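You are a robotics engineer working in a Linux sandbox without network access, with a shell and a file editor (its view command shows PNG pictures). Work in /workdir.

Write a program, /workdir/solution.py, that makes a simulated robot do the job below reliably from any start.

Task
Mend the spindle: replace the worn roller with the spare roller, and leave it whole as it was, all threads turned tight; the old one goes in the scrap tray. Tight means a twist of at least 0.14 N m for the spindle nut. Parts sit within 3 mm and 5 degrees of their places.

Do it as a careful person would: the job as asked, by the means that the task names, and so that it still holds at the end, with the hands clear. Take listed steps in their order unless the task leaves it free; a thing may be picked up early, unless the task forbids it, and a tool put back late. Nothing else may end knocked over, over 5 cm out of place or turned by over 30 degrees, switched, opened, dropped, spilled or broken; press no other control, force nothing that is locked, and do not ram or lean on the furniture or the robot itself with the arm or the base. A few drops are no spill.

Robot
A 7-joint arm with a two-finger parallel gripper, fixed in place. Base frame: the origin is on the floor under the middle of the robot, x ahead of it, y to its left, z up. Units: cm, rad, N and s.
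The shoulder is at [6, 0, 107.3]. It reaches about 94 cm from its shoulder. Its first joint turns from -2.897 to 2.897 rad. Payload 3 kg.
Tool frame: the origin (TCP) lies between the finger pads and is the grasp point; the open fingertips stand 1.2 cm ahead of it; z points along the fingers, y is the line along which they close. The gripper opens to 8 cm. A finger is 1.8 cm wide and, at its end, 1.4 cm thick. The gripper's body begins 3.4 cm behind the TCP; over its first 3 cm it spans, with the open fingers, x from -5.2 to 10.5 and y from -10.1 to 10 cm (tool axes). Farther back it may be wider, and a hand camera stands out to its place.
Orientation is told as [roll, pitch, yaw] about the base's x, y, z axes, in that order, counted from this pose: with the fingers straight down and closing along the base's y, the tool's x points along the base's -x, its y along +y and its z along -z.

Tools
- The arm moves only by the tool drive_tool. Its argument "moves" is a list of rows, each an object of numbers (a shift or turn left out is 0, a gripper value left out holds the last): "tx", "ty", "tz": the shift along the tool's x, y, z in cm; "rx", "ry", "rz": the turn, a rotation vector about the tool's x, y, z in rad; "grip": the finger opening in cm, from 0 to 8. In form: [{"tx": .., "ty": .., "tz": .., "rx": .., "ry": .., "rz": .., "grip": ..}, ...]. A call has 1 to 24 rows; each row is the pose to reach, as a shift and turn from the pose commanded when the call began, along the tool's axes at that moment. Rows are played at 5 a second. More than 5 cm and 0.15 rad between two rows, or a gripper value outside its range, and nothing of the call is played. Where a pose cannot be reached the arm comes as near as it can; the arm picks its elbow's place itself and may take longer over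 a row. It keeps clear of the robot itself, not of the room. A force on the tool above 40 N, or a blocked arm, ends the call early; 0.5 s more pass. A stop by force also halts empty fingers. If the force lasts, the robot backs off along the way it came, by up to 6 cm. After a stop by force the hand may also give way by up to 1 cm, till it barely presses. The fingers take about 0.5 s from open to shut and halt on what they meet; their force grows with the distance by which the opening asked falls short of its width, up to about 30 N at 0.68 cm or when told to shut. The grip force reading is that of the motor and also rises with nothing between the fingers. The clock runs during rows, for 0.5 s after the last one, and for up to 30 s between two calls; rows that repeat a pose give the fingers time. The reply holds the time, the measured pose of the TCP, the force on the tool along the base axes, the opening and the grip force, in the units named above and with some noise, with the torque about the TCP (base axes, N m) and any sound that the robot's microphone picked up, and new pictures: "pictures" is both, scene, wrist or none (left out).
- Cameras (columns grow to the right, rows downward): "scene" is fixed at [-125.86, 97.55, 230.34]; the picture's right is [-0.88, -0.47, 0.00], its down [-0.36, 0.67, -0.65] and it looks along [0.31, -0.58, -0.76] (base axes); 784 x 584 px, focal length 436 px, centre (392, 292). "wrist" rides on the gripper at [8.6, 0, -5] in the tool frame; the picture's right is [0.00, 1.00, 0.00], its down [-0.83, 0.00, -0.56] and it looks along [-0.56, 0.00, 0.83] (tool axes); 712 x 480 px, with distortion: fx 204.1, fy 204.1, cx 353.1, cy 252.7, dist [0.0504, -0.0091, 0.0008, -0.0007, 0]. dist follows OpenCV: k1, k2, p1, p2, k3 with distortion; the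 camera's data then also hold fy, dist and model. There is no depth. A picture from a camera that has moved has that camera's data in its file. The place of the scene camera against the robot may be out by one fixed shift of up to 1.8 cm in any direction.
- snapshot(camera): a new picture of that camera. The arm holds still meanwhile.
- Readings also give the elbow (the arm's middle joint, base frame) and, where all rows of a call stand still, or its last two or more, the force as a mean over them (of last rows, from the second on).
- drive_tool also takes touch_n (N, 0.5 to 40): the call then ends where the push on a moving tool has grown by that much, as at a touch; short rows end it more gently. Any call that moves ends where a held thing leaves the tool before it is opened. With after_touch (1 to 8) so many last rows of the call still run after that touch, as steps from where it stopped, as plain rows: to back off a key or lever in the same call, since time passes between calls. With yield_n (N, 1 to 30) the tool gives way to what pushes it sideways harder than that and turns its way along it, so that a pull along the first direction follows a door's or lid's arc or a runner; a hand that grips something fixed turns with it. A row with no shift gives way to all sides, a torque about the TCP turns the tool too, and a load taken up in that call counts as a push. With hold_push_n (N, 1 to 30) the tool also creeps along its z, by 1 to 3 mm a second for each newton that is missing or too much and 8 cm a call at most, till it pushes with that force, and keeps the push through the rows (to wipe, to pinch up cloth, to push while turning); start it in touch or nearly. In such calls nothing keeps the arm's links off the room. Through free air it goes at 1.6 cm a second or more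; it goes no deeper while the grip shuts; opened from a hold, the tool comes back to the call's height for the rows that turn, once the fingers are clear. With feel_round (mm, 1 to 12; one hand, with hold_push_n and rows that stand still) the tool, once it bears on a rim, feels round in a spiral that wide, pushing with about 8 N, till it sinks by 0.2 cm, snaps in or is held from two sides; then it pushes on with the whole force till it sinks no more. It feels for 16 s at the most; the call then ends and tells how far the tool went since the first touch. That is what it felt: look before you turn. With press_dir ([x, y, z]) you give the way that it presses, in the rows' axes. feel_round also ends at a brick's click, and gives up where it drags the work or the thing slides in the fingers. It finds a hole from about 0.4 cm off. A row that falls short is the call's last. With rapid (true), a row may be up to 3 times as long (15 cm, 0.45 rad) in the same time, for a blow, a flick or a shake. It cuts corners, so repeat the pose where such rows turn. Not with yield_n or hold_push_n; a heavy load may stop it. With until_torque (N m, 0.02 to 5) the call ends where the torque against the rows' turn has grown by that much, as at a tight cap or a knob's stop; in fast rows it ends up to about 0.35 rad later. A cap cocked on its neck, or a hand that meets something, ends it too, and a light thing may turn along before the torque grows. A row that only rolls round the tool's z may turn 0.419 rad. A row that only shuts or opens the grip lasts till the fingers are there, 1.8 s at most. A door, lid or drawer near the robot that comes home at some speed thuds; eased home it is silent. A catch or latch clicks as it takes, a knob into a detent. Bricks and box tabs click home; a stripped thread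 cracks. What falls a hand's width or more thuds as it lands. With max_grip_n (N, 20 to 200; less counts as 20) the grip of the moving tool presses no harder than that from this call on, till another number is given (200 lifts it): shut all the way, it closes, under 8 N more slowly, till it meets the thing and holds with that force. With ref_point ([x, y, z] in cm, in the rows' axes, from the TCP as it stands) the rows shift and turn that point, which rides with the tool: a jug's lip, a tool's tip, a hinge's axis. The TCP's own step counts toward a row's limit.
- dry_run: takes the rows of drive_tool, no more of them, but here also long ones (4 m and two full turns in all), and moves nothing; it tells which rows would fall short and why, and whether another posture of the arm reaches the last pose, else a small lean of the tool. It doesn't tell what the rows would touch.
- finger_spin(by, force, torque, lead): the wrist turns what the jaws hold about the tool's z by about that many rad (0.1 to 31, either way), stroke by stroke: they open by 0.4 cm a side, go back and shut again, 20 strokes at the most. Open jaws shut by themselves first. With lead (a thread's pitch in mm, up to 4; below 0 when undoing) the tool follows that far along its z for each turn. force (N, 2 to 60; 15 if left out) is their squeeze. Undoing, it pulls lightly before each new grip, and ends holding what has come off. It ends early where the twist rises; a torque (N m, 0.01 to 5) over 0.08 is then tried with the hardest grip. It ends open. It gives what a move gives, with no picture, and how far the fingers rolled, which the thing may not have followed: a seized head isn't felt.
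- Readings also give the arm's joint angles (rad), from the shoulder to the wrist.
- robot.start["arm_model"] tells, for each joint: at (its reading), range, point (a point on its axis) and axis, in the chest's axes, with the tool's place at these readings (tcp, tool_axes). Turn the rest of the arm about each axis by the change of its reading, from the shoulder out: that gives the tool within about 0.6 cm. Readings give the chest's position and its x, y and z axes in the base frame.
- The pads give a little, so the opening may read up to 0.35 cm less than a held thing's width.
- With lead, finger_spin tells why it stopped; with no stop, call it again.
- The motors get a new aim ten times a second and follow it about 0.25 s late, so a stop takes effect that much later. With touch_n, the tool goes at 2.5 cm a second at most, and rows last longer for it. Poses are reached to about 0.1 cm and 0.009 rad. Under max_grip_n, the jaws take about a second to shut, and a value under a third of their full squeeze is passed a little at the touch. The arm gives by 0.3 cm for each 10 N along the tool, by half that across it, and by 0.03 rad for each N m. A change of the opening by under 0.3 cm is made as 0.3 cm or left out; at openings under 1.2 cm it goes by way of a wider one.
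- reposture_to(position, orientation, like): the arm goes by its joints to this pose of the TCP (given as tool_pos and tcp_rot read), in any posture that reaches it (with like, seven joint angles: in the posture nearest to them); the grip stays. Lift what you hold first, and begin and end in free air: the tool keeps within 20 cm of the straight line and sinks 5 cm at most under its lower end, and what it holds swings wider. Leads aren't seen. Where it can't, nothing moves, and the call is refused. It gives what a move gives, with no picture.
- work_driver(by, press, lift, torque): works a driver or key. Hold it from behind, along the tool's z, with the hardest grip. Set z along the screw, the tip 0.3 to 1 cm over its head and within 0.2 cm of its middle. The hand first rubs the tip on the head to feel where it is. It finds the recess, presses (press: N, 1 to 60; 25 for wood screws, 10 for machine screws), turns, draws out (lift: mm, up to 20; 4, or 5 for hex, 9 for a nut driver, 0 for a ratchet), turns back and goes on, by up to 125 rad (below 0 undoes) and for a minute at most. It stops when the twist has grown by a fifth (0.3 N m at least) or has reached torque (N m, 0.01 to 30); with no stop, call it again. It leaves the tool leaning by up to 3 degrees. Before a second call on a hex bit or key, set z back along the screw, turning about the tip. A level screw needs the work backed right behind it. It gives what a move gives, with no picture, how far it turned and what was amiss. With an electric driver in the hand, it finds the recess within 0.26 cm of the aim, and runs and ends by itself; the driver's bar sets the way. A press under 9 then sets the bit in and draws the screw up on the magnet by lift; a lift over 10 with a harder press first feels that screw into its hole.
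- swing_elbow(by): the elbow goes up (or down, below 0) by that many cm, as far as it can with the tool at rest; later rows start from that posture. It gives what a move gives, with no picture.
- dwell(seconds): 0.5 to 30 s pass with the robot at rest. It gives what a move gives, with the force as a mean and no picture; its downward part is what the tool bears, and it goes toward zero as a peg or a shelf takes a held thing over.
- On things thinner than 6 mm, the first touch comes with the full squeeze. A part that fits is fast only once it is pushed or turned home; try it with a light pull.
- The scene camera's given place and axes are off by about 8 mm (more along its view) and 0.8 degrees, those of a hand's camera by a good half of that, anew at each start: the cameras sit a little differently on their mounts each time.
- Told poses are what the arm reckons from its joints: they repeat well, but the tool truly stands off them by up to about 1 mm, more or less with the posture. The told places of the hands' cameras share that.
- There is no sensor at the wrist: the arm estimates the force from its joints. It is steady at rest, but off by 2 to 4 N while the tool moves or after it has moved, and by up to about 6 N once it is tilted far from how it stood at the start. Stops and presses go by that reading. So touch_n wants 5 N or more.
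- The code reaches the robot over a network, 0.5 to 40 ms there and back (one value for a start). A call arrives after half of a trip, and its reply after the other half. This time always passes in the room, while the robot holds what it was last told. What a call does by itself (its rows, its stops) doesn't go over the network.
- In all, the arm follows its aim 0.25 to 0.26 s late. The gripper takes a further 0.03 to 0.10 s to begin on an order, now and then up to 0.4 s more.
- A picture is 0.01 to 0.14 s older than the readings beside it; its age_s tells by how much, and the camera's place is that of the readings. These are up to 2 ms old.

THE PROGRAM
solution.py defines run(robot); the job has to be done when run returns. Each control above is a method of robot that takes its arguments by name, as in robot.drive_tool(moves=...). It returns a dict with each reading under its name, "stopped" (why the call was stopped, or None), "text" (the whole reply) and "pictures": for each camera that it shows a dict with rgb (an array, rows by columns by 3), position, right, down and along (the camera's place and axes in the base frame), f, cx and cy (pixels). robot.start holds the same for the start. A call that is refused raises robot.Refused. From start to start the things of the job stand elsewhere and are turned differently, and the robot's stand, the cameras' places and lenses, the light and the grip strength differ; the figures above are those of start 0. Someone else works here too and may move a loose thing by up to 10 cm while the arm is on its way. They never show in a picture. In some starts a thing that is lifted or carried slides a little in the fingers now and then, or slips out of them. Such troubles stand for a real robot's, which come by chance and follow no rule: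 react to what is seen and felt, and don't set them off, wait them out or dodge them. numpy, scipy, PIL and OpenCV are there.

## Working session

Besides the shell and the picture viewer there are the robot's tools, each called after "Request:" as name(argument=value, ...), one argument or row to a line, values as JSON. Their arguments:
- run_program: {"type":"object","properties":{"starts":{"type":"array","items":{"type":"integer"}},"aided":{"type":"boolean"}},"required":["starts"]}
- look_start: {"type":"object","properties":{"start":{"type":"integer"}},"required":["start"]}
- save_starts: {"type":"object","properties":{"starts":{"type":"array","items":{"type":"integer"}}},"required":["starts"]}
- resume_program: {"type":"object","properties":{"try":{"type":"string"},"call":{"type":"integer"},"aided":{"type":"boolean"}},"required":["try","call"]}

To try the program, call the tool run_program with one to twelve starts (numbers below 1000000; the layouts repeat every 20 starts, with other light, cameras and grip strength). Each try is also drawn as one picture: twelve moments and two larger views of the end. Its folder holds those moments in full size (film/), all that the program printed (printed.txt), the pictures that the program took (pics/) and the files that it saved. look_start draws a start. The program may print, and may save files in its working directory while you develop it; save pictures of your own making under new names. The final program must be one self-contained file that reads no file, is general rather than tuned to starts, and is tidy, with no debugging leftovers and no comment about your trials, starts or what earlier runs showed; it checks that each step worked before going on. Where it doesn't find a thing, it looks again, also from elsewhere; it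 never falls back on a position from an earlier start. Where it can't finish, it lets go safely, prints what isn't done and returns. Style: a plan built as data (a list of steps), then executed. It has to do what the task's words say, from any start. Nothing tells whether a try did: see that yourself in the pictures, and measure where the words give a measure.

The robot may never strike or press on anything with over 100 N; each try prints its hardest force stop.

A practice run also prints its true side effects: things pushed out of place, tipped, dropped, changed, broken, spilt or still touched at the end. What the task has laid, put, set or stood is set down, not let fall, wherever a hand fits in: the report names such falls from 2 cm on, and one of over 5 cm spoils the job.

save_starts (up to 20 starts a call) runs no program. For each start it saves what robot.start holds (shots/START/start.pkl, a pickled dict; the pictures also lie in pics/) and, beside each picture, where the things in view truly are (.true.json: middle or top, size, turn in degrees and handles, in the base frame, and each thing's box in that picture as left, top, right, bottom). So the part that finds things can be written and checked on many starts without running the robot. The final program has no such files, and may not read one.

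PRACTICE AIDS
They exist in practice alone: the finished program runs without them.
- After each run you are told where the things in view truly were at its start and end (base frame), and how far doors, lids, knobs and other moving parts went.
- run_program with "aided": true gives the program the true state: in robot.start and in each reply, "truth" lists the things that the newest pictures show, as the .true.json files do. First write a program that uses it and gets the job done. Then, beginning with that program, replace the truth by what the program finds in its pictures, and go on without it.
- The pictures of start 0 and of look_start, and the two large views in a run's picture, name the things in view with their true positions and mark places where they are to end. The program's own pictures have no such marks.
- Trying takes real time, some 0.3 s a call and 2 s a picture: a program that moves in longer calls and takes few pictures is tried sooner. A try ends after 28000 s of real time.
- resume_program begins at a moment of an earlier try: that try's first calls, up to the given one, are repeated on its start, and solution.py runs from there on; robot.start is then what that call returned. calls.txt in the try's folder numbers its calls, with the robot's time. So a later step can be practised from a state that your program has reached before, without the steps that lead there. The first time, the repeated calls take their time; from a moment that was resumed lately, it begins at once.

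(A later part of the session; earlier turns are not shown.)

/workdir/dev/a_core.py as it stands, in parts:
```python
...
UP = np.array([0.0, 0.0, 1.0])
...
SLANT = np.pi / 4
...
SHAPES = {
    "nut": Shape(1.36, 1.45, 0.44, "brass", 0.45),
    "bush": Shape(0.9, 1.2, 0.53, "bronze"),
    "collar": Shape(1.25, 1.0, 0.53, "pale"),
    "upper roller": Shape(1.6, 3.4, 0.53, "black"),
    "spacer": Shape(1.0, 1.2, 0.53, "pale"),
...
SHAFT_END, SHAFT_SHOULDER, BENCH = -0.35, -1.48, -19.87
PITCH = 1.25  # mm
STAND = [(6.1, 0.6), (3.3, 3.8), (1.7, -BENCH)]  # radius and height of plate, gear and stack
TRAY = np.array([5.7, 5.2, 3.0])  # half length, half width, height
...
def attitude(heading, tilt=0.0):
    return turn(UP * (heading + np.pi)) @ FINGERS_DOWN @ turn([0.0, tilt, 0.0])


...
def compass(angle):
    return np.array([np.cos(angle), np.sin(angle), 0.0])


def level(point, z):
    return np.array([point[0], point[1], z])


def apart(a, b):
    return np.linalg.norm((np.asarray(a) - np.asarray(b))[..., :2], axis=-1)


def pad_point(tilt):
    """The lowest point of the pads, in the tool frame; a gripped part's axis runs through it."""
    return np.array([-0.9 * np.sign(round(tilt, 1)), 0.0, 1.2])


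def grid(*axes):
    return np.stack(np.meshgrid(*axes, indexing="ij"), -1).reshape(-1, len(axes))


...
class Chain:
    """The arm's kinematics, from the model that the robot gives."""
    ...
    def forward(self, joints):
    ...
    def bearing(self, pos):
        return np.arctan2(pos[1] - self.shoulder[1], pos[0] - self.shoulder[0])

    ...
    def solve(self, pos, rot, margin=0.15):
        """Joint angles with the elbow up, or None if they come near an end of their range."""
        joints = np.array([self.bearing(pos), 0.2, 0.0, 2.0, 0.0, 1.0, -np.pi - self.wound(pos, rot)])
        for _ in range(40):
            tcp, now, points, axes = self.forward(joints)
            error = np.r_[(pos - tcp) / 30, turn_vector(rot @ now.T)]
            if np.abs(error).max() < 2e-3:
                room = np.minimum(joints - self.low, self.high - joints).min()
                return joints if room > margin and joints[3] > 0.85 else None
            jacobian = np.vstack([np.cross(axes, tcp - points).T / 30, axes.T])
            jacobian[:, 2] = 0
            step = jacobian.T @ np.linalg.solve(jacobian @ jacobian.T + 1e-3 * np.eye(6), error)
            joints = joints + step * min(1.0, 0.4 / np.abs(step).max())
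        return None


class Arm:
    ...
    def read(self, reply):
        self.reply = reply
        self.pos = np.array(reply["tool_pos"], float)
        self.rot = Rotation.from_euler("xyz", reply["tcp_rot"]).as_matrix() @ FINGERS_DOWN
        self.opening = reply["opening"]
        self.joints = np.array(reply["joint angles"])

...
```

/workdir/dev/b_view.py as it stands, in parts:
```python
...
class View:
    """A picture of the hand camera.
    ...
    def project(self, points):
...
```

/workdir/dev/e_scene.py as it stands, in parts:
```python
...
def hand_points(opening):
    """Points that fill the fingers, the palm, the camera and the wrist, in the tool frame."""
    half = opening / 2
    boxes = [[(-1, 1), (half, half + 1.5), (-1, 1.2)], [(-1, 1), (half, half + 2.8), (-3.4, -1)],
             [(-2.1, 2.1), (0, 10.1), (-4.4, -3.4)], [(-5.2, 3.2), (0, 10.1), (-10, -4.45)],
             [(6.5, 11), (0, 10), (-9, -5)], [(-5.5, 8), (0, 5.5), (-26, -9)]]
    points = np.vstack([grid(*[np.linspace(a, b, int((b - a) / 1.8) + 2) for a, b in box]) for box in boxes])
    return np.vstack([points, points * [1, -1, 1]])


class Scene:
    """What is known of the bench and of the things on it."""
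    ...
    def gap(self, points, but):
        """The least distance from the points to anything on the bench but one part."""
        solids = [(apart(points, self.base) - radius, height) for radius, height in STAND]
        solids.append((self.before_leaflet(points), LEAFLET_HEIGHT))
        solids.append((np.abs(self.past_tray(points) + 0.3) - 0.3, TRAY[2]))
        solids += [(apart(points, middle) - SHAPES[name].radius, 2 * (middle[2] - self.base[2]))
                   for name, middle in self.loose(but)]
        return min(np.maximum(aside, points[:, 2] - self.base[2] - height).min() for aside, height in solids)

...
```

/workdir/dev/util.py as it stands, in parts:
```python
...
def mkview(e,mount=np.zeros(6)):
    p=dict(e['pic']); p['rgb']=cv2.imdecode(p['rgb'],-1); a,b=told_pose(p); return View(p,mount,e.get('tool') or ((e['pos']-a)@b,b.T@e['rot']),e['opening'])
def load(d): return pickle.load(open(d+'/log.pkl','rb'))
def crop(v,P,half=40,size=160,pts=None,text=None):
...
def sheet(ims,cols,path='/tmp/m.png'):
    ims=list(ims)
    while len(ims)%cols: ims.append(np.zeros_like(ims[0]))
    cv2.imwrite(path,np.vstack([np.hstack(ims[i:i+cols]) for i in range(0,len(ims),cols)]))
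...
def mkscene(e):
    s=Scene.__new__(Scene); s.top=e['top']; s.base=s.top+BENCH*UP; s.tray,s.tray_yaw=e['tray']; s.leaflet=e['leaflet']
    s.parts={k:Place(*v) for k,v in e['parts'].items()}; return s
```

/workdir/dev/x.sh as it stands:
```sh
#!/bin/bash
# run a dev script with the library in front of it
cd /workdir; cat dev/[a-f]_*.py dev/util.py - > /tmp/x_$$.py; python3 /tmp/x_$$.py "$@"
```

View /workdir/start0/pics/000_scene.png

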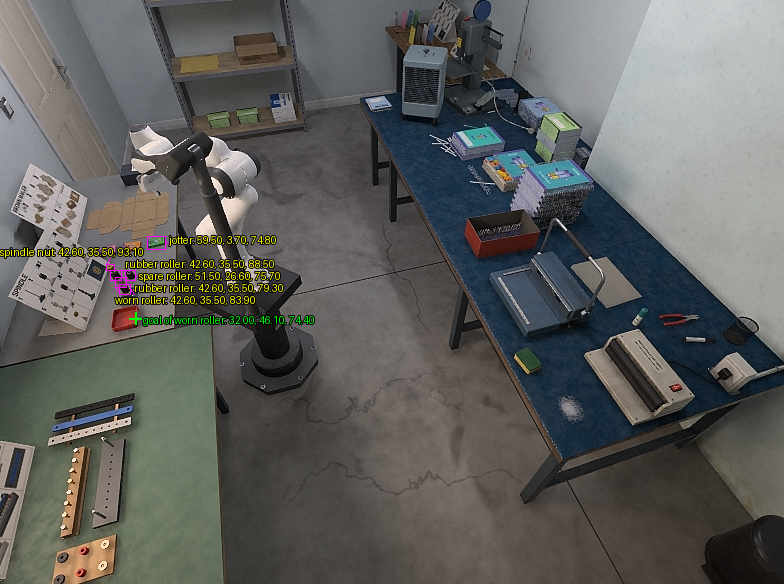

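```bash
cd /workdir; ls runs/014_start3 runs/014_start3/film; cat runs/011_start0/notes.txt | cut -c1-170 | head -120
```

```text
runs/014_start3:
calls.txt
film
film.png
log.pkl
notes.txt
pics
printed.txt
solution.py

runs/014_start3/film:
00_0s.png
01_20s.png
02_41s.png
03_54s.png
04_73s.png
05_223s.png
06_297s.png
07_352s.png
08_415s.png
09_462s.png
10_541s.png
11_626s.png
c12 p5 t19 calibrated [42.61 35.48 93.73] 5 5 [-0.02 0.06 -0.19 0.01 -0.00 -0.00]
c29 p13 t41 calibrated [42.61 35.50 93.88] 13 13 [0.03 -0.09 -0.41 -0.00 -0.00 -0.00]
c32 p13 t48 felt [42.61 35.50 93.90] [42.61 35.50 93.88]
c33 p13 t49 spare 0.747 [51.51 26.69 74.10] tray [32.09 45.95 74.10]
c35 p14 t53 refit spare roller 0.772 [0.01 -0.06 0.00]
c41 p14 t59 closed nut 2.730 29.800 [-0.40 -0.60 1.50] [0.76 0.08 0.01 2.35 -0.01 0.71 -2.09]
c42 p14 t124 unscrew [42.58 35.52 94.28] 4.210 time: 124.3
tool_pos: [42.58, 35.52, 94.28]
tcp_rot: [-0.003, 0.005, -2.196]
wrist_force: [-0.4, 1.8, 1.2]
mean force: [-0.43, 1.77, 1.17]
wrist_torque: [-0.15, 0.0, -0.03]
opening: 4.21
grasp_force: 0.1
joint angles: [0.386, 0.075, 0.384, 2.347, -0.037, 0.721, -3.292]
elbow: [14.11, 6.58, 138.2]
ch
c43 p14 t194 unscrew [42.57 35.54 94.66] 4.210 time: 194.0
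tool_pos: [42.57, 35.54, 94.66]
tcp_rot: [-0.005, 0.002, -2.197]
wrist_force: [0.1, -0.4, 1.6]
mean force: [0.09, -0.37, 1.56]
wrist_torque: [0.1, 0.04, -0.07]
opening: 4.21
grasp_force: 0.0
joint angles: [0.278, 0.075, 0.49, 2.34, -0.044, 0.735, -3.285]
elbow: [14.21, 6.42, 138.29]
ches
c44 p14 t250 EVENT finger_spin it has come off its thread and is still held [42.52 35.47 95.27] []
c44 p14 t250 unscrew [42.52 35.47 95.27] 2.730 time: 249.7
tool_pos: [42.52, 35.47, 95.27]
tcp_rot: [0.002, -0.007, -2.194]
wrist_force: [-1.1, -0.6, 0.1]
wrist_torque: [0.07, -0.12, -0.11]
opening: 2.73
grasp_force: 29.5
joint angles: [0.258, 0.063, 0.513, 2.334, -0.049, 0.759, -3.283]
elbow: [13.81, 6.29, 138.39]
chest position: [-0.01, -0.01,
c45 p14 t251 choose nut 4.847 [36.67 20.48 75.51] -1.049
c47 p15 t254 hold nut 0.348 [0.36 -0.01 -0.00] [0.30 0.00 1.41]
c49 p15 t265 set down nut [0.02 -0.04 0.07] [-0.30 0.70 0.60]
c52 p16 t267 refit nut 0.600 [-0.14 0.11 0.00]
c57 p17 t274 refit nut 0.713 [-0.08 0.02 0.00]
c57 p17 t274 refit spare roller 0.769 [-0.01 -0.04 0.00]
c63 p17 t280 closed bush 1.720 30.300 [-1.00 -0.80 0.90] [0.71 0.10 0.06 2.35 -0.01 0.69 -2.08]
c64 p18 t280 hold bush 0.221 [0.30 0.03 0.00] [0.27 0.03 1.43]
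c65 p18 t282 choose bush 4.969 [28.84 27.96 75.53] -0.635
c67 p19 t285 hold bush 0.475 [-0.07 -0.00 0.00] [0.20 0.03 1.43]
c69 p19 t296 set down bush [0.05 0.00 0.03] [-1.00 -0.40 1.80]
c72 p20 t298 refit bush 0.649 [-0.11 0.01 0.00]
c75 p21 t302 refit nut 0.720 [-0.05 0.02 0.00]
c75 p21 t302 refit bush 0.653 [0.01 0.00 0.00]
c75 p21 t302 refit spare roller 0.771 [0.05 -0.06 0.00]
c80 p21 t308 closed collar 2.460 30.000 [-0.30 0.00 1.30] [0.71 0.12 0.06 2.36 -0.01 0.66 -2.08]
c81 p22 t308 hold collar 0.225 [0.27 -0.07 0.00] [0.26 -0.05 1.45]
c82 p22 t311 choose collar 5.923 [43.85 17.44 75.55] -0.421
c84 p23 t314 hold collar 0.465 [-0.06 0.11 -0.00] [0.20 0.06 1.45]
c86 p23 t325 set down collar [0.06 0.03 -0.01] [-1.10 -0.40 0.20]
c89 p24 t327 refit collar 0.630 [-0.02 0.03 0.00]
c92 p25 t331 refit nut 0.720 [-0.06 0.04 0.00]
c92 p25 t331 refit bush 0.641 [0.03 -0.01 0.00]
c92 p25 t331 refit collar 0.776 [-0.17 0.09 0.00]
c92 p25 t331 refit spare roller 0.761 [0.03 -0.03 0.00]
c98 p25 t339 closed upper roller 3.120 29.900 [0.20 0.00 0.60] [0.66 0.15 0.11 2.36 -0.03 0.63 -2.08]
c99 p26 t339 hold upper roller 0.301 [0.29 0.07 0.00] [0.22 0.04 3.53]
c100 p26 t343 choose upper roller 5.850 [22.89 35.53 77.63] -1.055
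c102 p27 t345 hold upper roller 0.529 [-0.04 -0.06 -0.00] [0.18 -0.01 3.53]
c104 p27 t356 set down upper roller [-0.00 0.07 0.02] [-1.40 -0.20 0.90]
c107 p28 t359 refit upper roller 0.737 [-0.14 -0.02 0.00]
c112 p29 t365 refit nut 0.723 [-0.07 0.07 0.00]
c112 p29 t365 refit collar 0.774 [-0.20 0.08 0.00]
c112 p29 t365 refit spare roller 0.746 [-0.02 -0.02 0.00]
c116 p29 t372 closed spacer 1.830 29.500 [0.10 0.70 0.90] [0.90 0.23 0.02 2.40 -1.40 0.74 -0.74]
c117 p30 t372 hold spacer 0.229 [0.04 0.09 0.04] [-1.00 0.06 1.39]
c118 p30 t377 choose spacer 8.389 [51.83 17.32 75.79] -3.985
c121 p31 t385 hold spacer 0.280 [-0.05 -0.10 -0.05] [-1.05 -0.04 1.34]
c123 p31 t396 set down spacer [-0.02 0.06 -0.05] [-0.60 0.50 1.70]
c126 p32 t398 refit spacer 0.723 [0.06 -0.01 0.00]
c131 p33 t406 refit nut 0.710 [-0.05 0.11 0.00]
c131 p33 t406 refit collar 0.766 [-0.19 0.12 0.00]
c131 p33 t406 refit spacer 0.685 [0.08 0.11 0.00]
c131 p33 t406 refit spare roller 0.751 [0.00 0.03 0.00]
c137 p33 t415 closed worn roller 3.120 30.000 [-0.70 0.50 0.60] [0.91 0.28 -0.00 2.39 -1.44 0.72 -0.69]
c138 p34 t415 hold worn roller 0.312 [0.12 0.12 0.12] [-2.01 0.12 2.51]
c140 p34 t422 choose worn roller 5.207 [32.25 46.19 77.72] -0.840
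c142 p35 t424 refit nut 0.663 [-0.11 0.11 0.00]
c142 p35 t424 refit bush 0.657 [-0.09 0.03 0.00]
c142 p35 t424 refit collar 0.723 [-0.22 0.14 0.00]
c142 p35 t424 choose worn roller 5.207 [32.05 46.32 77.72] -0.840
c144 p36 t430 refit nut 0.704 [-0.13 0.18 0.00]
c144 p36 t430 refit collar 0.546 [-0.31 0.25 0.00]
c144 p36 t430 choose worn roller 5.207 [31.95 46.27 77.72] -0.840
c146 p36 t436 set down worn roller [0.00 -0.08 0.18] [-0.50 0.70 1.60]
c149 p37 t439 refit worn roller 0.709 [-0.15 0.05 0.00]
c149 p37 t439 choose spare roller 5.824 [51.71 26.63 77.33] -3.987
c153 p38 t448 refit nut 0.689 [-0.06 -0.01 0.00]
c153 p38 t448 refit bush 0.697 [0.01 -0.10 0.00]
c153 p38 t448 refit collar 0.758 [-0.18 -0.04 0.00]
c153 p38 t448 refit upper roller 0.660 [0.08 -0.12 0.00]
c153 p38 t448 refit spare roller 0.808 [-0.03 -0.10 0.00]
c153 p38 t448 choose spare roller 5.824 [51.71 26.63 77.33] -3.987
c155 p39 t455 refit spare roller 0.772 [-0.03 -0.08 0.00]
c159 p39 t460 closed spare roller 3.040 29.400 [0.10 0.40 1.90] [0.58 0.79 -0.24 1.74 0.64 1.38 0.30]
c160 p40 t460 hold spare roller 0.602 [0.02 -0.05 0.02] [-2.14 -0.04 2.51]
c164 p41 t471 hold spare roller 0.491 [0.03 0.07 0.03] [-2.11 0.03 2.54]
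c169 p41 t477 threaded spare roller [-0.04 -0.06 0.00] [-0.20 0.80 0.30] 0.077
c171 p41 t484 seated spare roller -0.030 [0.60 1.80 1.90]
c175 p42 t488 on spindle spare roller [0.46 -0.04 -0.02] [-0.07 -0.08 -0.23]
c175 p42 t488 choose spacer -5 [51.85 17.33 75.80] -3.985
c178 p43 t496 refit nut 0.674 [-0.09 -0.02 0.00]
c178 p43 t496 refit bush 0.643 [-0.03 -0.16 0.00]
c178 p43 t496 refit collar 0.707 [-0.20 -0.03 0.00]
c178 p43 t496 refit upper roller 0.705 [0.05 -0.17 0.00]
c178 p43 t496 refit spacer 0.841 [0.05 -0.05 0.00]
c178 p43 t496 choose spacer -5 [51.85 17.33 75.80] -3.985
c180 p44 t505 refit spacer 0.732 [0.01 0.01 0.00]
c185 p44 t510 closed spacer 1.790 30.100 [0.10 -0.60 1.40] [0.51 0.76 -0.33 1.88 0.70 1.32 0.21]
c186 p45 t510 hold spacer 0.523 [-0.01 -0.02 -0.01] [-1.07 -0.01 1.34]
c190 p46 t521 hold spacer 0.431 [0.09 0.02 0.09] [-0.98 0.01 1.42]
```

```bash
cd /workdir; tail -n 25 runs/014_start3/notes.txt | cut -c1-220; cat runs/014_start3/printed.txt; tail -n 8 runs/014_start2/notes.txt | cut -c1-220;  tail -n 8 runs/014_start4/notes.txt | cut -c1-220; ls shots | head -30; ls shots/0
```

```text
c225 p51 t579 refit nut 0.710 [0.01 -0.04 0.00]
c225 p51 t579 refit bush 0.724 [-0.07 -0.09 0.00]
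c225 p51 t579 refit collar 0.652 [-0.04 -0.06 0.00]
c225 p51 t579 choose collar -4.523 [51.86 25.05 75.42] -1.260
c227 p52 t588 refit collar 0.547 [0.00 -0.02 0.00]
c231 p52 t592 closed collar 2.500 40.200 [1.10 0.60 -0.10] [0.43 0.55 0.06 2.27 -0.09 0.33 -1.82]
c232 p53 t592 hold collar 0.417 [-0.08 -0.07 -0.00] [-0.05 -0.07 1.41]
c234 p53 t598 EVENT drive_tool stopped in row 8: the held thing left the tool; the commanded pose is now the measured one [62.77 34.55 96.74] ['heard: thud']
c234 p53 t598 SLIP collar [62.77 34.55 96.74]
c238 p54 t602 on spindle collar [0.17 0.17 0.19] [0.08 -0.26 3.33]
c240 p55 t604 refit nut 0.714 [-0.02 -0.08 0.00]
c240 p55 t604 search collar 0.646 [38.37 15.53 75.25] [-0.50 0.87 0.00]
c240 p55 t604 choose collar 0 [38.22 15.77 75.70] -1.503
c242 p56 t610 refit bush 0.734 [-0.04 -0.01 0.00]
c242 p56 t610 choose collar 0 [38.22 15.77 75.70] -1.503
c244 p57 t618 refit collar 0.225 [1.22 0.18 0.00]
c249 p58 t626 refit nut 0.676 [-0.10 0.00 0.00]
c249 p58 t626 refit bush 0.709 [-0.11 -0.05 0.00]
c249 p58 t626 search collar 0.516 [77.68 48.59 75.25] [-0.50 0.87 0.00]
c249 p58 t626 choose collar inf None False
c249 p58 t626 choose collar inf None False
c249 p58 t626 TROUBLE collar there is no room to grip the collar
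c249 p58 t626 choose collar inf None False
c249 p58 t626 choose collar inf None False
c249 p58 t626 TROUBLE collar there is no room to grip the collar
Stopped: there is no room to grip the collar. Not done: put back the collar; put back the bush; screw the nut tight; take the hand away
c122 p30 t419 refit spare roller 0.752 [0.06 -0.13 0.00]
c122 p30 t419 choose worn roller 5.487 [-0.95 59.65 77.59] -0.417
c124 p30 t425 set down worn roller [0.04 0.00 0.25] [0.70 0.20 0.50]
c127 p31 t428 refit worn roller 0.727 [-0.03 0.09 0.00]
c127 p31 t428 choose spare roller 5.216 [10.57 75.76 77.19] -4.827
c129 p31 t434 TROUBLE spare roller a pose is out of reach
c129 p31 t434 choose spare roller 5.216 [10.57 75.76 77.19] -4.827
c130 p31 t435 TROUBLE spare roller a pose is out of reach
c128 p30 t422 set down worn roller [-0.01 -0.04 0.18] [4.60 0.20 1.80]
c131 p31 t424 refit worn roller 0.729 [0.05 0.03 0.00]
c131 p31 t424 choose spare roller inf None False
c131 p31 t424 choose spare roller inf None False
c131 p31 t424 TROUBLE spare roller there is no room to grip the spare roller
c132 p31 t426 choose spare roller inf None False
c132 p31 t426 choose spare roller inf None False
c132 p31 t426 TROUBLE spare roller there is no room to grip the spare roller
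0
1
10
11
12
13
14
15
16
17
18
19
2
3
4
5
6
7
8
9
pics
start.pkl
```

```bash
cd /workdir; python3 - <<'EOF'
import re
s=open('dev/e_scene.py').read()
old=s[s.index("    boxes = [[(-1, 1)"):s.index("    points = np.vstack([grid(")]
new='''    boxes = [[(-1, 1), (half, half + 1.5), (-1, 1.2)], [(-1, 1), (half, half + 2.8), (-3.4, -1)],
             [(-2.1, 2.1), (0, 10.1), (-4.4, -3.4)], [(-3.1, 3.1), (0, 10.1), (-11, -4.45)],
             [(-5.3, -3.5), (0, 2.6), (-10, -4.45)], [(3.5, 11), (0, 2.6), (-11.5, -5)],
             [(8, 11), (0, 2.6), (-5, -4)], [(-5.3, 5.3), (0, 5.3), (-26, -11.5)]]
'''
s=s.replace(old,new).replace("int((b - a) / 1.8) + 2","int((b - a) / 1.4) + 2")
s=s.replace('''        solids = [(apart(points, self.base) - radius, height) for radius, height in STAND]
''','''        stack = [(SHAPES[name].radius, place.foot[2] + SHAPES[name].height - self.base[2])
                 for name, place in self.parts.items() if place.site == "spindle"]
        solids = [(apart(points, self.base) - radius, height) for radius, height in STAND + stack]
''')
open('dev/e_scene.py','w').write(s)
s=open('dev/a_core.py').read()
s=s.replace("STAND = [(6.1, 0.6), (3.3, 3.8), (1.7, -BENCH)]  # radius and height of plate, gear and stack","STAND = [(6.1, 0.6), (3.3, 3.8), (1.7, 8.3), (0.6, 19.6)]  # radius and height of plate, gear, roller, shaft")
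s=s.replace("joints[3] > 0.85","joints[3] > 0.7")
open('dev/a_core.py','w').write(s)
EOF
ls shots/4/pics; python3 -c "
import json;d=json.load(open('/workdir/shots/4/pics/000_scene.true.json'));print(json.dumps(d)[:1500])"
dev/x.sh <<'EOF'
L=load('runs/014_start4'); ch=Chain(L['start']); e=L['log'][-1]; s=mkscene(e)
print(s.top, s.parts['spare roller'], s.leaflet, ch.shoulder)
p=s.parts['spare roller']; hand=hand_points(5.2); print(len(hand))
for tilt,lift in [(SLANT,1.75),(0.5,1.75),(0.25,1.5),(0,1.4),(-0.25,1.5),(-0.5,1.75),(-0.75,1.75)]:
    row=[]
    for w in np.arange(-5.25,0.5,0.21):
        rot=attitude(ch.bearing(p.foot)+w,tilt); pos=p.foot+lift*UP-rot@pad_point(tilt)
        g=s.gap(pos+hand@rot.T,'spare roller'); j=ch.solve(pos,rot); j2=ch.solve(level(pos,s.top[2]+4.5),rot)
        if j is not None and j2 is not None:
            links=ch.forward(j)[2]; fa=np.vstack([np.linspace(links[3], links[5], 12), np.linspace(links[5], links[6], 4)])
            g2=s.gap(fa,'spare roller')-7
            row.append(f'{w:.1f}:{g:.1f}/{g2:.0f}/{j[3]:.2f}')
    print(tilt,' '.join(row))
EOF
```

```text
000_scene.json
000_scene.png
000_scene.true.json
000_wrist.json
000_wrist.png
000_wrist.true.json
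{"time_s": 0.0, "things": [{"name": "rubber roller", "centre": [63.8, 42.6, 79.3], "size": [3.2, 3.2, 3.4], "yaw": -45.0, "tilt": 0, "foot_top_z": [77.6, 81.0], "box": [121, 230, 130, 239]}, {"name": "spare roller", "centre": [68.0, 49.4, 75.7], "size": [3.2, 3.2, 3.4], "yaw": 29.0, "tilt": 0, "foot_top_z": [74.0, 77.4], "box": [105, 238, 115, 248]}, {"name": "rubber roller", "centre": [63.8, 42.6, 88.5], "size": [3.2, 3.2, 3.4], "yaw": -45.0, "tilt": 0, "foot_top_z": [86.8, 90.2], "box": [113, 214, 123, 223]}, {"name": "steel collar", "centre": [63.8, 42.6, 90.7], "size": [2.6, 2.5, 1.0], "yaw": -45.0, "tilt": 0, "foot_top_z": [90.2, 91.2]}, {"name": "bronze bush", "centre": [63.8, 42.6, 91.8], "size": [1.9, 1.9, 1.2], "yaw": -45.0, "tilt": 0, "foot_top_z": [91.2, 92.4]}, {"name": "spindle nut", "centre": [63.8, 42.6, 93.1], "size": [2.8, 2.8, 1.4], "yaw": -45.0, "tilt": 0, "foot_top_z": [92.4, 93.8]}, {"name": "worn roller", "centre": [63.8, 42.6, 83.9], "size": [3.2, 3.2, 3.4], "yaw": -45.0, "tilt": 0, "foot_top_z": [82.2, 85.6], "box": [117, 222, 127, 231]}, {"name": "scrap tray", "top": [53.2, 53.2, 74.4], "size": [10.4, 9.4], "yaw": -45.0}]}
[63.722 42.671 93.743] Place(site='bench', foot=array([67.859, 49.383, 73.873]), axis=array([0., 0., 1.]), heading=None) (array([79.419, 56.621, 73.873]), array([-0.629, -0.559,  0.54 ])) [  6.01   0.01 107.3 ]
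2424
0.7853981633974483 -5.2:-1.3/-4/1.19 -5.0:-1.5/-2/1.01 -1.3:-0.3/0/0.99 -1.1:-1.2/-0/1.18 -0.8:-1.4/-1/1.30 -0.6:-1.4/-2/1.35 -0.4:-1.3/-3/1.34 -0.2:-1.3/-5/1.29 -0.0:-1.6/-5/1.54
0.5 -5.2:-0.9/-6/1.15 -5.0:-1.4/-5/1.02 -4.8:-1.2/-4/0.80 -1.5:-0.2/0/0.78 -1.3:-1.1/0/1.01 -1.1:-1.5/-1/1.15 -0.8:-1.4/-2/1.24 -0.6:-1.4/-3/1.31 -0.4:-1.1/-4/1.36 -0.2:-0.4/-4/1.41 -0.0:-1.5/-5/1.43
0.25 -5.0:-0.6/-7/0.95 -4.8:-1.2/-6/0.83 -1.5:-1.5/-2/0.82 -1.3:-1.1/-3/0.93 -1.1:-1.5/-3/1.02 -0.8:-1.2/-3/1.09 -0.6:-0.8/-4/1.13 -0.4:-0.4/-4/1.17 -0.2:-0.4/-4/1.19 -0.0:-0.6/-4/1.20 0.2:-0.3/-5/1.19
0 -5.0:0.1/-5/0.78 -4.8:-1.0/-5/0.78 -4.6:-1.6/-5/0.78 -4.4:-1.2/-5/0.78 -4.2:-1.4/-5/0.78 -4.0:-1.2/-5/0.78 -3.8:-0.4/-5/0.78 -3.6:-0.2/-5/0.78 -3.4:0.0/-5/0.78 -3.2:-1.1/-5/0.78 -2.9:-1.4/-5/0.78 -2.7:-1.2/-5/0.78 -2.5:-1.1/-5/0.78 -2.3:-0.6/-5/0.78 -2.1:0.2/-5/0.78 -1.9:0.1/-5/0.78 -1.7:-1.1/-5/0.78 -1.5:-1.5/-5/0.78 -1.3:-1.3/-5/0.78 -1.1:-1.3/-5/0.78 -0.8:-1.2/-5/0.78 -0.6:-0.4/-5/0.78 -0.4:-0.2/-5/0.78 -0.2:0.4/-5/0.78 -0.0:0.4/-5/0.78 0.2:0.8/-5/0.78
-0.25 -4.6:-1.5/-2/0.81 -4.4:-1.2/-3/0.93 -4.2:-1.5/-3/1.02 -4.0:-1.3/-3/1.08 -3.8:-0.8/-4/1.13 -3.6:-0.3/-4/1.17 -3.4:-0.3/-4/1.19 -3.2:-1.4/-4/1.19 -2.9:-1.5/-5/1.19 -2.7:-1.1/-5/1.17 -2.5:-1.2/-6/1.13 -2.3:-0.6/-6/1.09 -2.1:-0.3/-7/1.03 -1.9:-0.6/-7/0.95 -1.7:-1.2/-6/0.83
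-0.5 -4.6:-0.2/0/0.77 -4.4:-1.1/0/1.00 -4.2:-1.5/-1/1.14 -4.0:-1.4/-2/1.24 -3.8:-1.3/-3/1.31 -3.6:-1.1/-4/1.36 -3.4:-0.7/-4/1.40 -3.2:-1.6/-5/1.43 -2.9:-1.4/-5/1.41 -2.7:-1.4/-6/1.36 -2.5:-1.2/-7/1.31 -2.3:-0.9/-7/1.25 -2.1:-0.9/-5/1.15 -1.9:-1.5/-5/1.02 -1.7:-1.2/-4/0.79
-0.75 -4.2:-1.3/-0/1.18 -4.0:-1.4/-1/1.29 -3.8:-1.4/-2/1.34 -3.6:-1.2/-3/1.35 -3.4:-1.5/-5/1.32 -3.2:-2.0/-5/1.53 -2.9:-2.3/-6/1.31 -2.7:-2.3/-7/1.35 -2.5:-2.1/-6/1.34 -2.3:-1.9/-6/1.29 -2.1:-1.4/-4/1.19 -1.9:-1.5/-2/1.01
```

```bash
cd /workdir; dev/x.sh <<'EOF'
L=load('runs/014_start4'); ch=Chain(L['start']); e=L['log'][-1]; s=mkscene(e)
p=s.parts['spare roller']; hand=hand_points(5.2)
print(s.top, ch.bearing(s.top), ch.bearing(p.foot))
print(ch.points, ch.axes, ch.tcp)
for tilt,lift,w in [(0,1.4,0.2),(0,2.3,0.2),(SLANT,1.75,-1.3),(0.5,1.75,-1.5),(1.0,2,-1.4),(1.2,2,-1.4),(-0.5,1.75,-4.6)]:
        rot=attitude(ch.bearing(p.foot)+w,tilt); pos=p.foot+lift*UP-rot@pad_point(tilt)
        j=ch.solve(pos,rot)
        if j is None: print(tilt,'none'); continue
        links=ch.forward(j)[2]; P=pos+hand@rot.T
        gs=np.array([s.gap(q[None],'spare roller') for q in P]); i=np.argmin(gs)
        print(tilt,w,'worst hand',hand[i],P[i],gs[i]); print(links[3:], [round(s.gap(q[None],'x'),1) for q in np.linspace(links[3], links[5], 12)], [round(s.gap(q[None],'x'),1) for q in np.linspace(links[5], links[6], 4)])
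EOF
```

```text
[63.722 42.671 93.743] 0.6365569766332395 0.6736946458734441
[[  6.01   0.01 107.3 ]
 [  6.01   0.01 107.3 ]
 [  3.1   -4.39 138.46]
 [  7.48   2.47 139.83]
 [ 28.63  35.56 139.95]
 [ 28.63  35.56 139.95]
 [ 33.36  42.97 129.24]] [[ 0.     0.     1.   ]
 [-0.834  0.551  0.   ]
 [-0.092 -0.139  0.986]
 [-0.843  0.538 -0.003]
 [ 0.527  0.824 -0.207]
 [-0.842  0.539  0.001]
 [-0.001 -0.001 -1.   ]] [ 33.34  42.96 119.24]
0 0.2 worst hand [-5.3    1.3   -5.838] [65.453 44.485 82.311] 0.80807396105315
[[ 31.519  20.376 108.282]
 [ 60.961  43.87   97.172]
 [ 60.961  43.87   97.172]
 [ 67.843  49.365  86.475]] [np.float64(31.0), np.float64(30.0), np.float64(29.0), np.float64(27.2), np.float64(23.8), np.float64(21.1), np.float64(18.1), np.float64(14.7), np.float64(11.4), np.float64(8.1), np.float64(4.9), np.float64(3.7)] [np.float64(3.7), np.float64(2.5), np.float64(4.6), np.float64(6.2)]
0 0.2 worst hand [-5.3   1.3  -4.45] [65.453 44.485 81.823] 0.80807396105315
[[ 31.493  20.355 109.055]
 [ 60.965  43.873  98.072]
 [ 60.965  43.873  98.072]
 [ 67.847  49.368  87.375]] [np.float64(31.8), np.float64(30.8), np.float64(29.4), np.float64(27.2), np.float64(23.8), np.float64(21.5), np.float64(18.1), np.float64(14.7), np.float64(11.4), np.float64(8.1), np.float64(5.6), np.float64(4.6)] [np.float64(4.6), np.float64(2.5), np.float64(4.6), np.float64(6.2)]
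0.7853981633974483 -1.3 worst hand [-1.   5.4 -1. ] [63.376 45.962 77.108] 0.008795861898709845
[[ 28.292  23.77  109.623]
 [ 52.985  50.087  94.132]
 [ 52.985  50.087  94.132]
 [ 61.943  53.642  84.177]] [np.float64(32.3), np.float64(30.9), np.float64(29.5), np.float64(27.3), np.float64(25.9), np.float64(23.5), np.float64(20.7), np.float64(18.1), np.float64(16.2), np.float64(14.8), np.float64(13.3), np.float64(12.0)] [np.float64(12.0), np.float64(9.9), np.float64(9.2), np.float64(6.9)]
0.5 -1.5 worst hand [ 2.1    7.575 -3.4  ] [62.578 43.936 81.098] 0.005720578692421485
[[ 29.374  22.825 107.072]
 [ 56.422  49.224  96.408]
 [ 56.422  49.224  96.408]
 [ 64.726  52.731  85.885]] [np.float64(29.8), np.float64(28.8), np.float64(27.9), np.float64(26.4), np.float64(24.9), np.float64(21.7), np.float64(19.1), np.float64(16.8), np.float64(14.1), np.float64(11.7), np.float64(10.0), np.float64(9.2)] [np.float64(9.2), np.float64(8.4), np.float64(7.4), np.float64(8.2)]
1.0 none
1.2 none
-0.5 -4.6 worst hand [-2.1   -7.575 -3.4  ] [62.809 43.721 81.098] -0.3083696041974189
[[ 29.437  22.746 108.111]
 [ 56.328  48.831  96.333]
 [ 56.328  48.831  96.333]
 [ 64.613  52.608  85.888]] [np.float64(30.8), np.float64(29.8), np.float64(28.7), np.float64(26.8), np.float64(24.9), np.float64(21.8), np.float64(19.5), np.float64(16.9), np.float64(14.2), np.float64(11.8), np.float64(9.9), np.float64(9.0)] [np.float64(9.0), np.float64(8.1), np.float64(7.2), np.float64(8.2)]
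```

View /workdir/runs/014_start4/film.png

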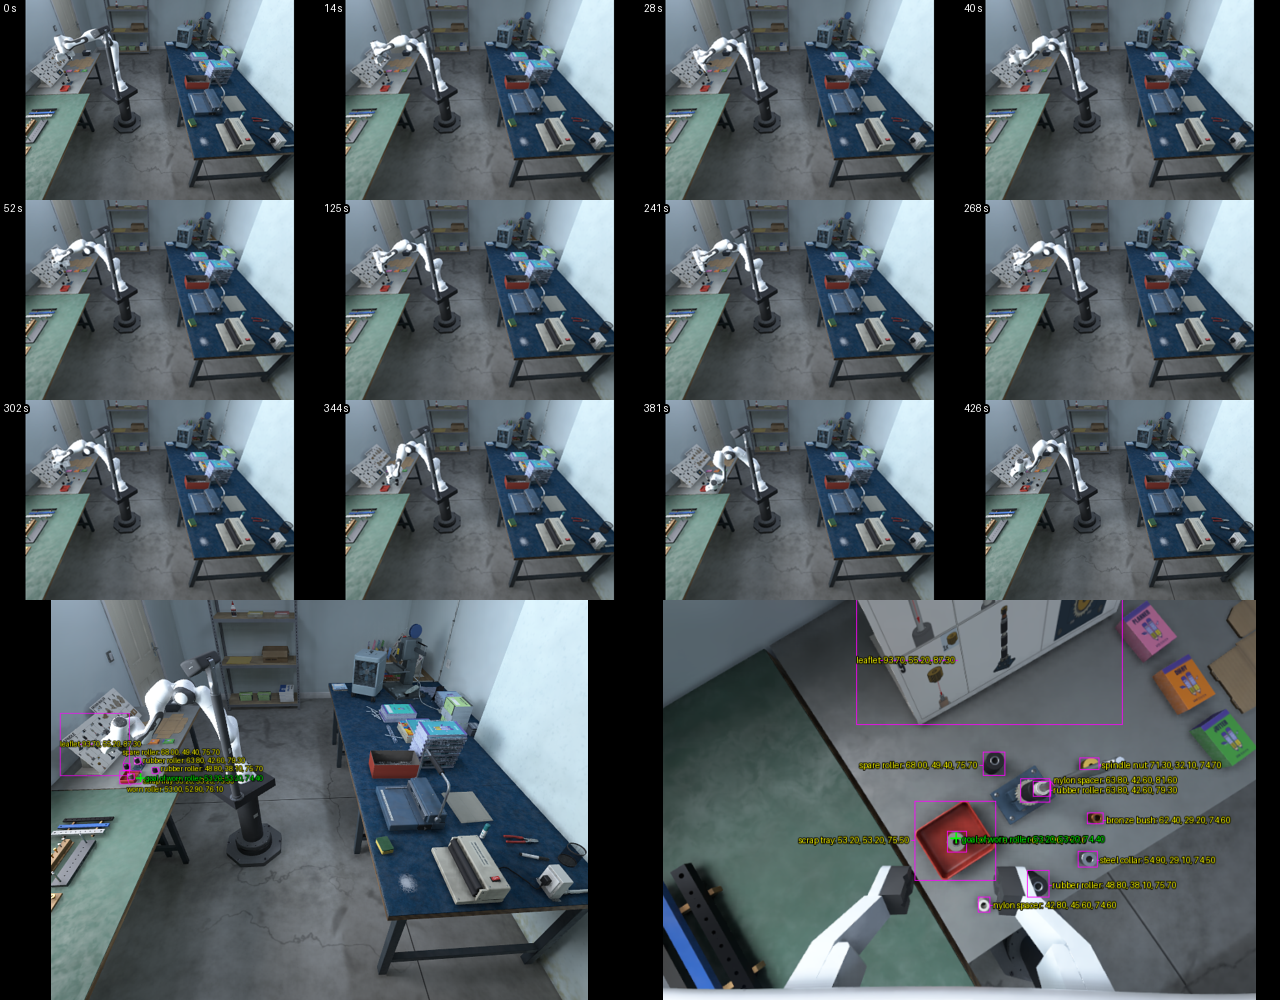

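```bash
cd /workdir; dev/x.sh <<'EOF'
L=load('runs/014_start4'); log=L['log']; ims=[]
for i in (6,8,10,11,12,26,29,31):
    e=log[i]; v=mkview(e,log[-1]['mount']); base=log[-1]['top']+BENCH*UP
    pts=np.array([base+r*compass(a)+h*UP for r,h in STAND[:3] for a in np.arange(0,6.28,0.1)])
    d=np.linalg.norm(v.pos-base)
    ims.append(crop(v,base+2*UP,half=1900/d,size=380,pts=pts,text=str(i)))
sheet([np.clip(i*1.5,0,255).astype(np.uint8) for i in ims],4)
EOF
```

```text
(no output)
```

View /tmp/m.png

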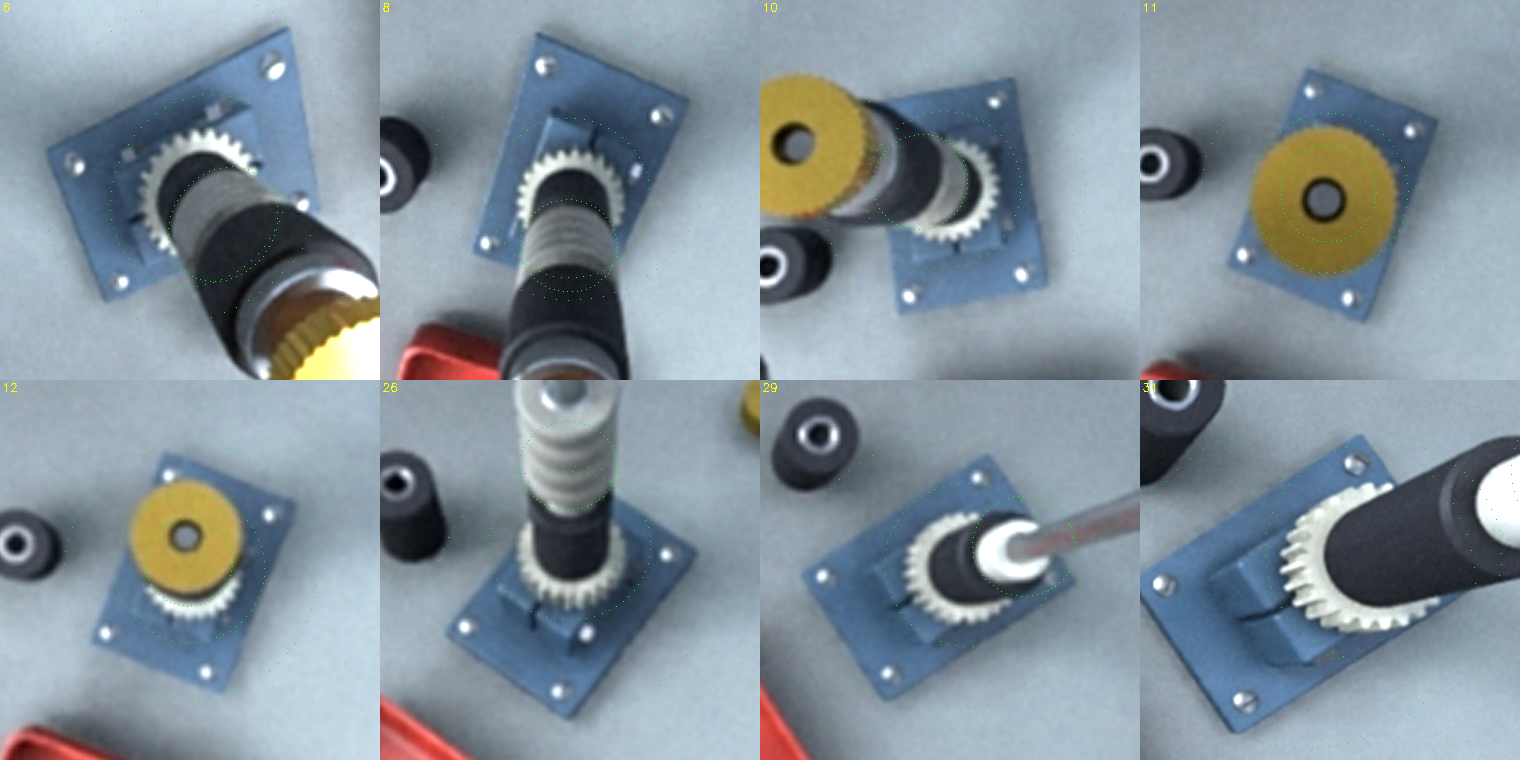

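```bash
cd /workdir; python3 - <<'EOF'
s=open('dev/a_core.py').read()
s=s.replace("STAND = [(6.1, 0.6), (3.3, 3.8), (1.7, 8.3), (0.6, 19.6)]  # radius and height of plate, gear, roller, shaft","# Radius and height of what stays put: plate, clamp, gear, lower roller, lower spacer and shaft.\nSTAND = [(6.1, 0.6), (3.4, 2.8), (2.4, 3.7), (1.6, 7.0), (1.0, 8.2), (0.55, 19.6)]")
open('dev/a_core.py','w').write(s)
EOF
dev/x.sh <<'EOF'
for n in range(20):
    st=pickle.load(open(f'shots/{n}/start.pkl','rb')); ch=Chain(st)
    T={t['name']:t for c in ('scene','wrist') for t in json.load(open(f'shots/{n}/pics/000_{c}.true.json'))['things']}
    if 'spare roller' not in T: print(n,'no spare in view'); continue
    top=[T[k]['centre'] for k in ('spindle nut','worn roller','rubber roller') if k in T][0]; top=level(top,93.87)
    s=Scene.__new__(Scene); s.top=top; s.base=top+BENCH*UP; s.parts={}; s.leaflet=(top+100*compass(ch.bearing(top)),-compass(ch.bearing(top)))
    s.tray=None
    if 'scrap tray' in T:
        t=T['scrap tray']; s.tray=level(t.get('top') or t['centre'],74); s.tray_yaw=np.radians(t['yaw'])
    foot=level(T['spare roller']['centre'],74); hand=hand_points(4.8); row=[]
    for tilt in (SLANT,0.5,0):
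        ok=[]
        for w in np.arange(-5.25,0.4,0.1):
            rot=attitude(ch.bearing(foot)+w,tilt); pos=foot+1.75*UP-rot@pad_point(tilt)
            g=s.gap(pos+hand@rot.T,'spare roller')
            if g<0.2: continue
            j=ch.solve(pos,rot); j2=ch.solve(level(pos,s.top[2]+4.5),rot)
            if j is not None and j2 is not None:
                links=ch.forward(j)[2]; fa=np.vstack([np.linspace(links[3], links[5], 12), np.linspace(links[5], links[6], 4)])
                ok.append((min(g,s.gap(fa,'spare roller')-6),w))
        ok=[o for o in ok if o[0]>0.2]
        row.append(f'{len(ok):2d} best {max(ok)[0]:.1f}@{max(ok)[1]:.2f}' if ok else ' none')
    print(n,'d %.0f sep %.1f'%(apart(foot,ch.shoulder),apart(foot,top)),' | '.join(row))
EOF
```

```text
0 d 53 sep 12.6 27 best 5.4@-4.45 | 35 best 3.8@-4.25 | 48 best 4.1@-0.85
1 d 47 sep 26.7 50 best 15.8@-4.85 | 50 best 13.6@-4.05 | 55 best 14.6@-1.55
2 d 76 sep 11.9  7 best 3.2@-4.65 | 12 best 3.0@-4.55 | 40 best 3.5@-1.45
3 d 65 sep 12.0 23 best 4.7@-1.35 | 36 best 3.5@-1.45 | 43 best 3.6@-4.95
4 d 79 sep 8.0  1 best 0.4@-1.35 |  1 best 0.2@-1.45 |  none
5 d 67 sep 14.7 22 best 7.4@-4.85 | 42 best 5.3@-4.25 | 55 best 5.3@-1.45
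6 d 71 sep 11.1 18 best 3.9@-1.65 | 21 best 2.6@-1.65 | 31 best 3.3@-4.45
7 d 68 sep 8.9 18 best 1.3@-0.25 | 16 best 1.3@-0.25 | 28 best 1.3@-3.05
8 d 61 sep 23.9 51 best 13.2@-4.75 | 54 best 11.1@-4.25 | 55 best 11.8@-1.45
9 d 71 sep 9.3 18 best 2.5@-1.45 | 22 best 1.6@-0.95 | 27 best 1.7@-4.45
10 d 63 sep 18.8 37 best 11.0@-4.45 | 53 best 8.5@-4.05 | 55 best 6.7@-2.05
11 d 74 sep 14.2  4 best 0.9@-0.85 |  6 best 1.0@-0.95 |  none
12 d 57 sep 17.7 44 best 7.6@-5.25 | 54 best 6.9@-5.25 | 55 best 4.0@-1.95
13 d 57 sep 17.1 44 best 8.1@-0.25 | 54 best 7.5@-0.25 | 55 best 6.4@-3.35
14 d 52 sep 16.6 44 best 7.4@-0.35 | 50 best 6.6@-0.35 | 55 best 3.9@-3.15
15 d 76 sep 22.7 19 best 12.5@-4.65 | 29 best 10.5@-4.45 | 55 best 9.9@-1.65
16 d 65 sep 18.1 31 best 10.7@-5.25 | 53 best 8.3@-5.15 | 55 best 6.4@-2.75
17 d 57 sep 17.3 44 best 8.7@-0.25 | 54 best 7.7@-0.35 | 55 best 6.4@-3.45
18 d 72 sep 9.8  9 best 1.9@-4.45 | 12 best 1.6@-4.75 | 33 best 1.9@-1.35
19 d 66 sep 18.0 29 best 10.6@-4.55 | 53 best 8.3@-4.55 | 55 best 6.4@-1.75
```

```bash
cd /workdir; dev/x.sh <<'EOF'
ims=[]
for n in (0,1,2,3,5,8):
    st=pickle.load(open(f'shots/{n}/start.pkl','rb')); ch=Chain(st); p=st['pictures']['scene']
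    v=View(p,np.zeros(6),(np.zeros(3),np.eye(3)),8)
    tcp,rot,L,A=ch.forward(np.array(st['joint angles']))
    S=[(L[5]-A[4]*b+A[5]*o,r) for b,o,r in [(38,0,6),(30,0,6),(23,1,6),(15,7,4),(8,8,4),(0,7.5,5.5),(0,0,5)]]
    S+=[(L[6]-A[6]*b,r) for b,r in [(0,4.8),(7,4.8),(14,4.8)]]
    c=L[5]-A[4]*8; half=60; size=480; s=size/(2*half)
    im=crop(v,c,half,size)
    for P,r in S:
        q=(v.project(P)-v.project(c))*s+size/2; d=(P-v.pos)@v.rot[:,2]
        cv2.circle(im,tuple(np.round(q).astype(int).tolist()),int(r/d*v.focal[0]*s),(0,255,0),1)
    ims.append(im)
sheet(ims,3)
EOF
```

```text
(no output)
```

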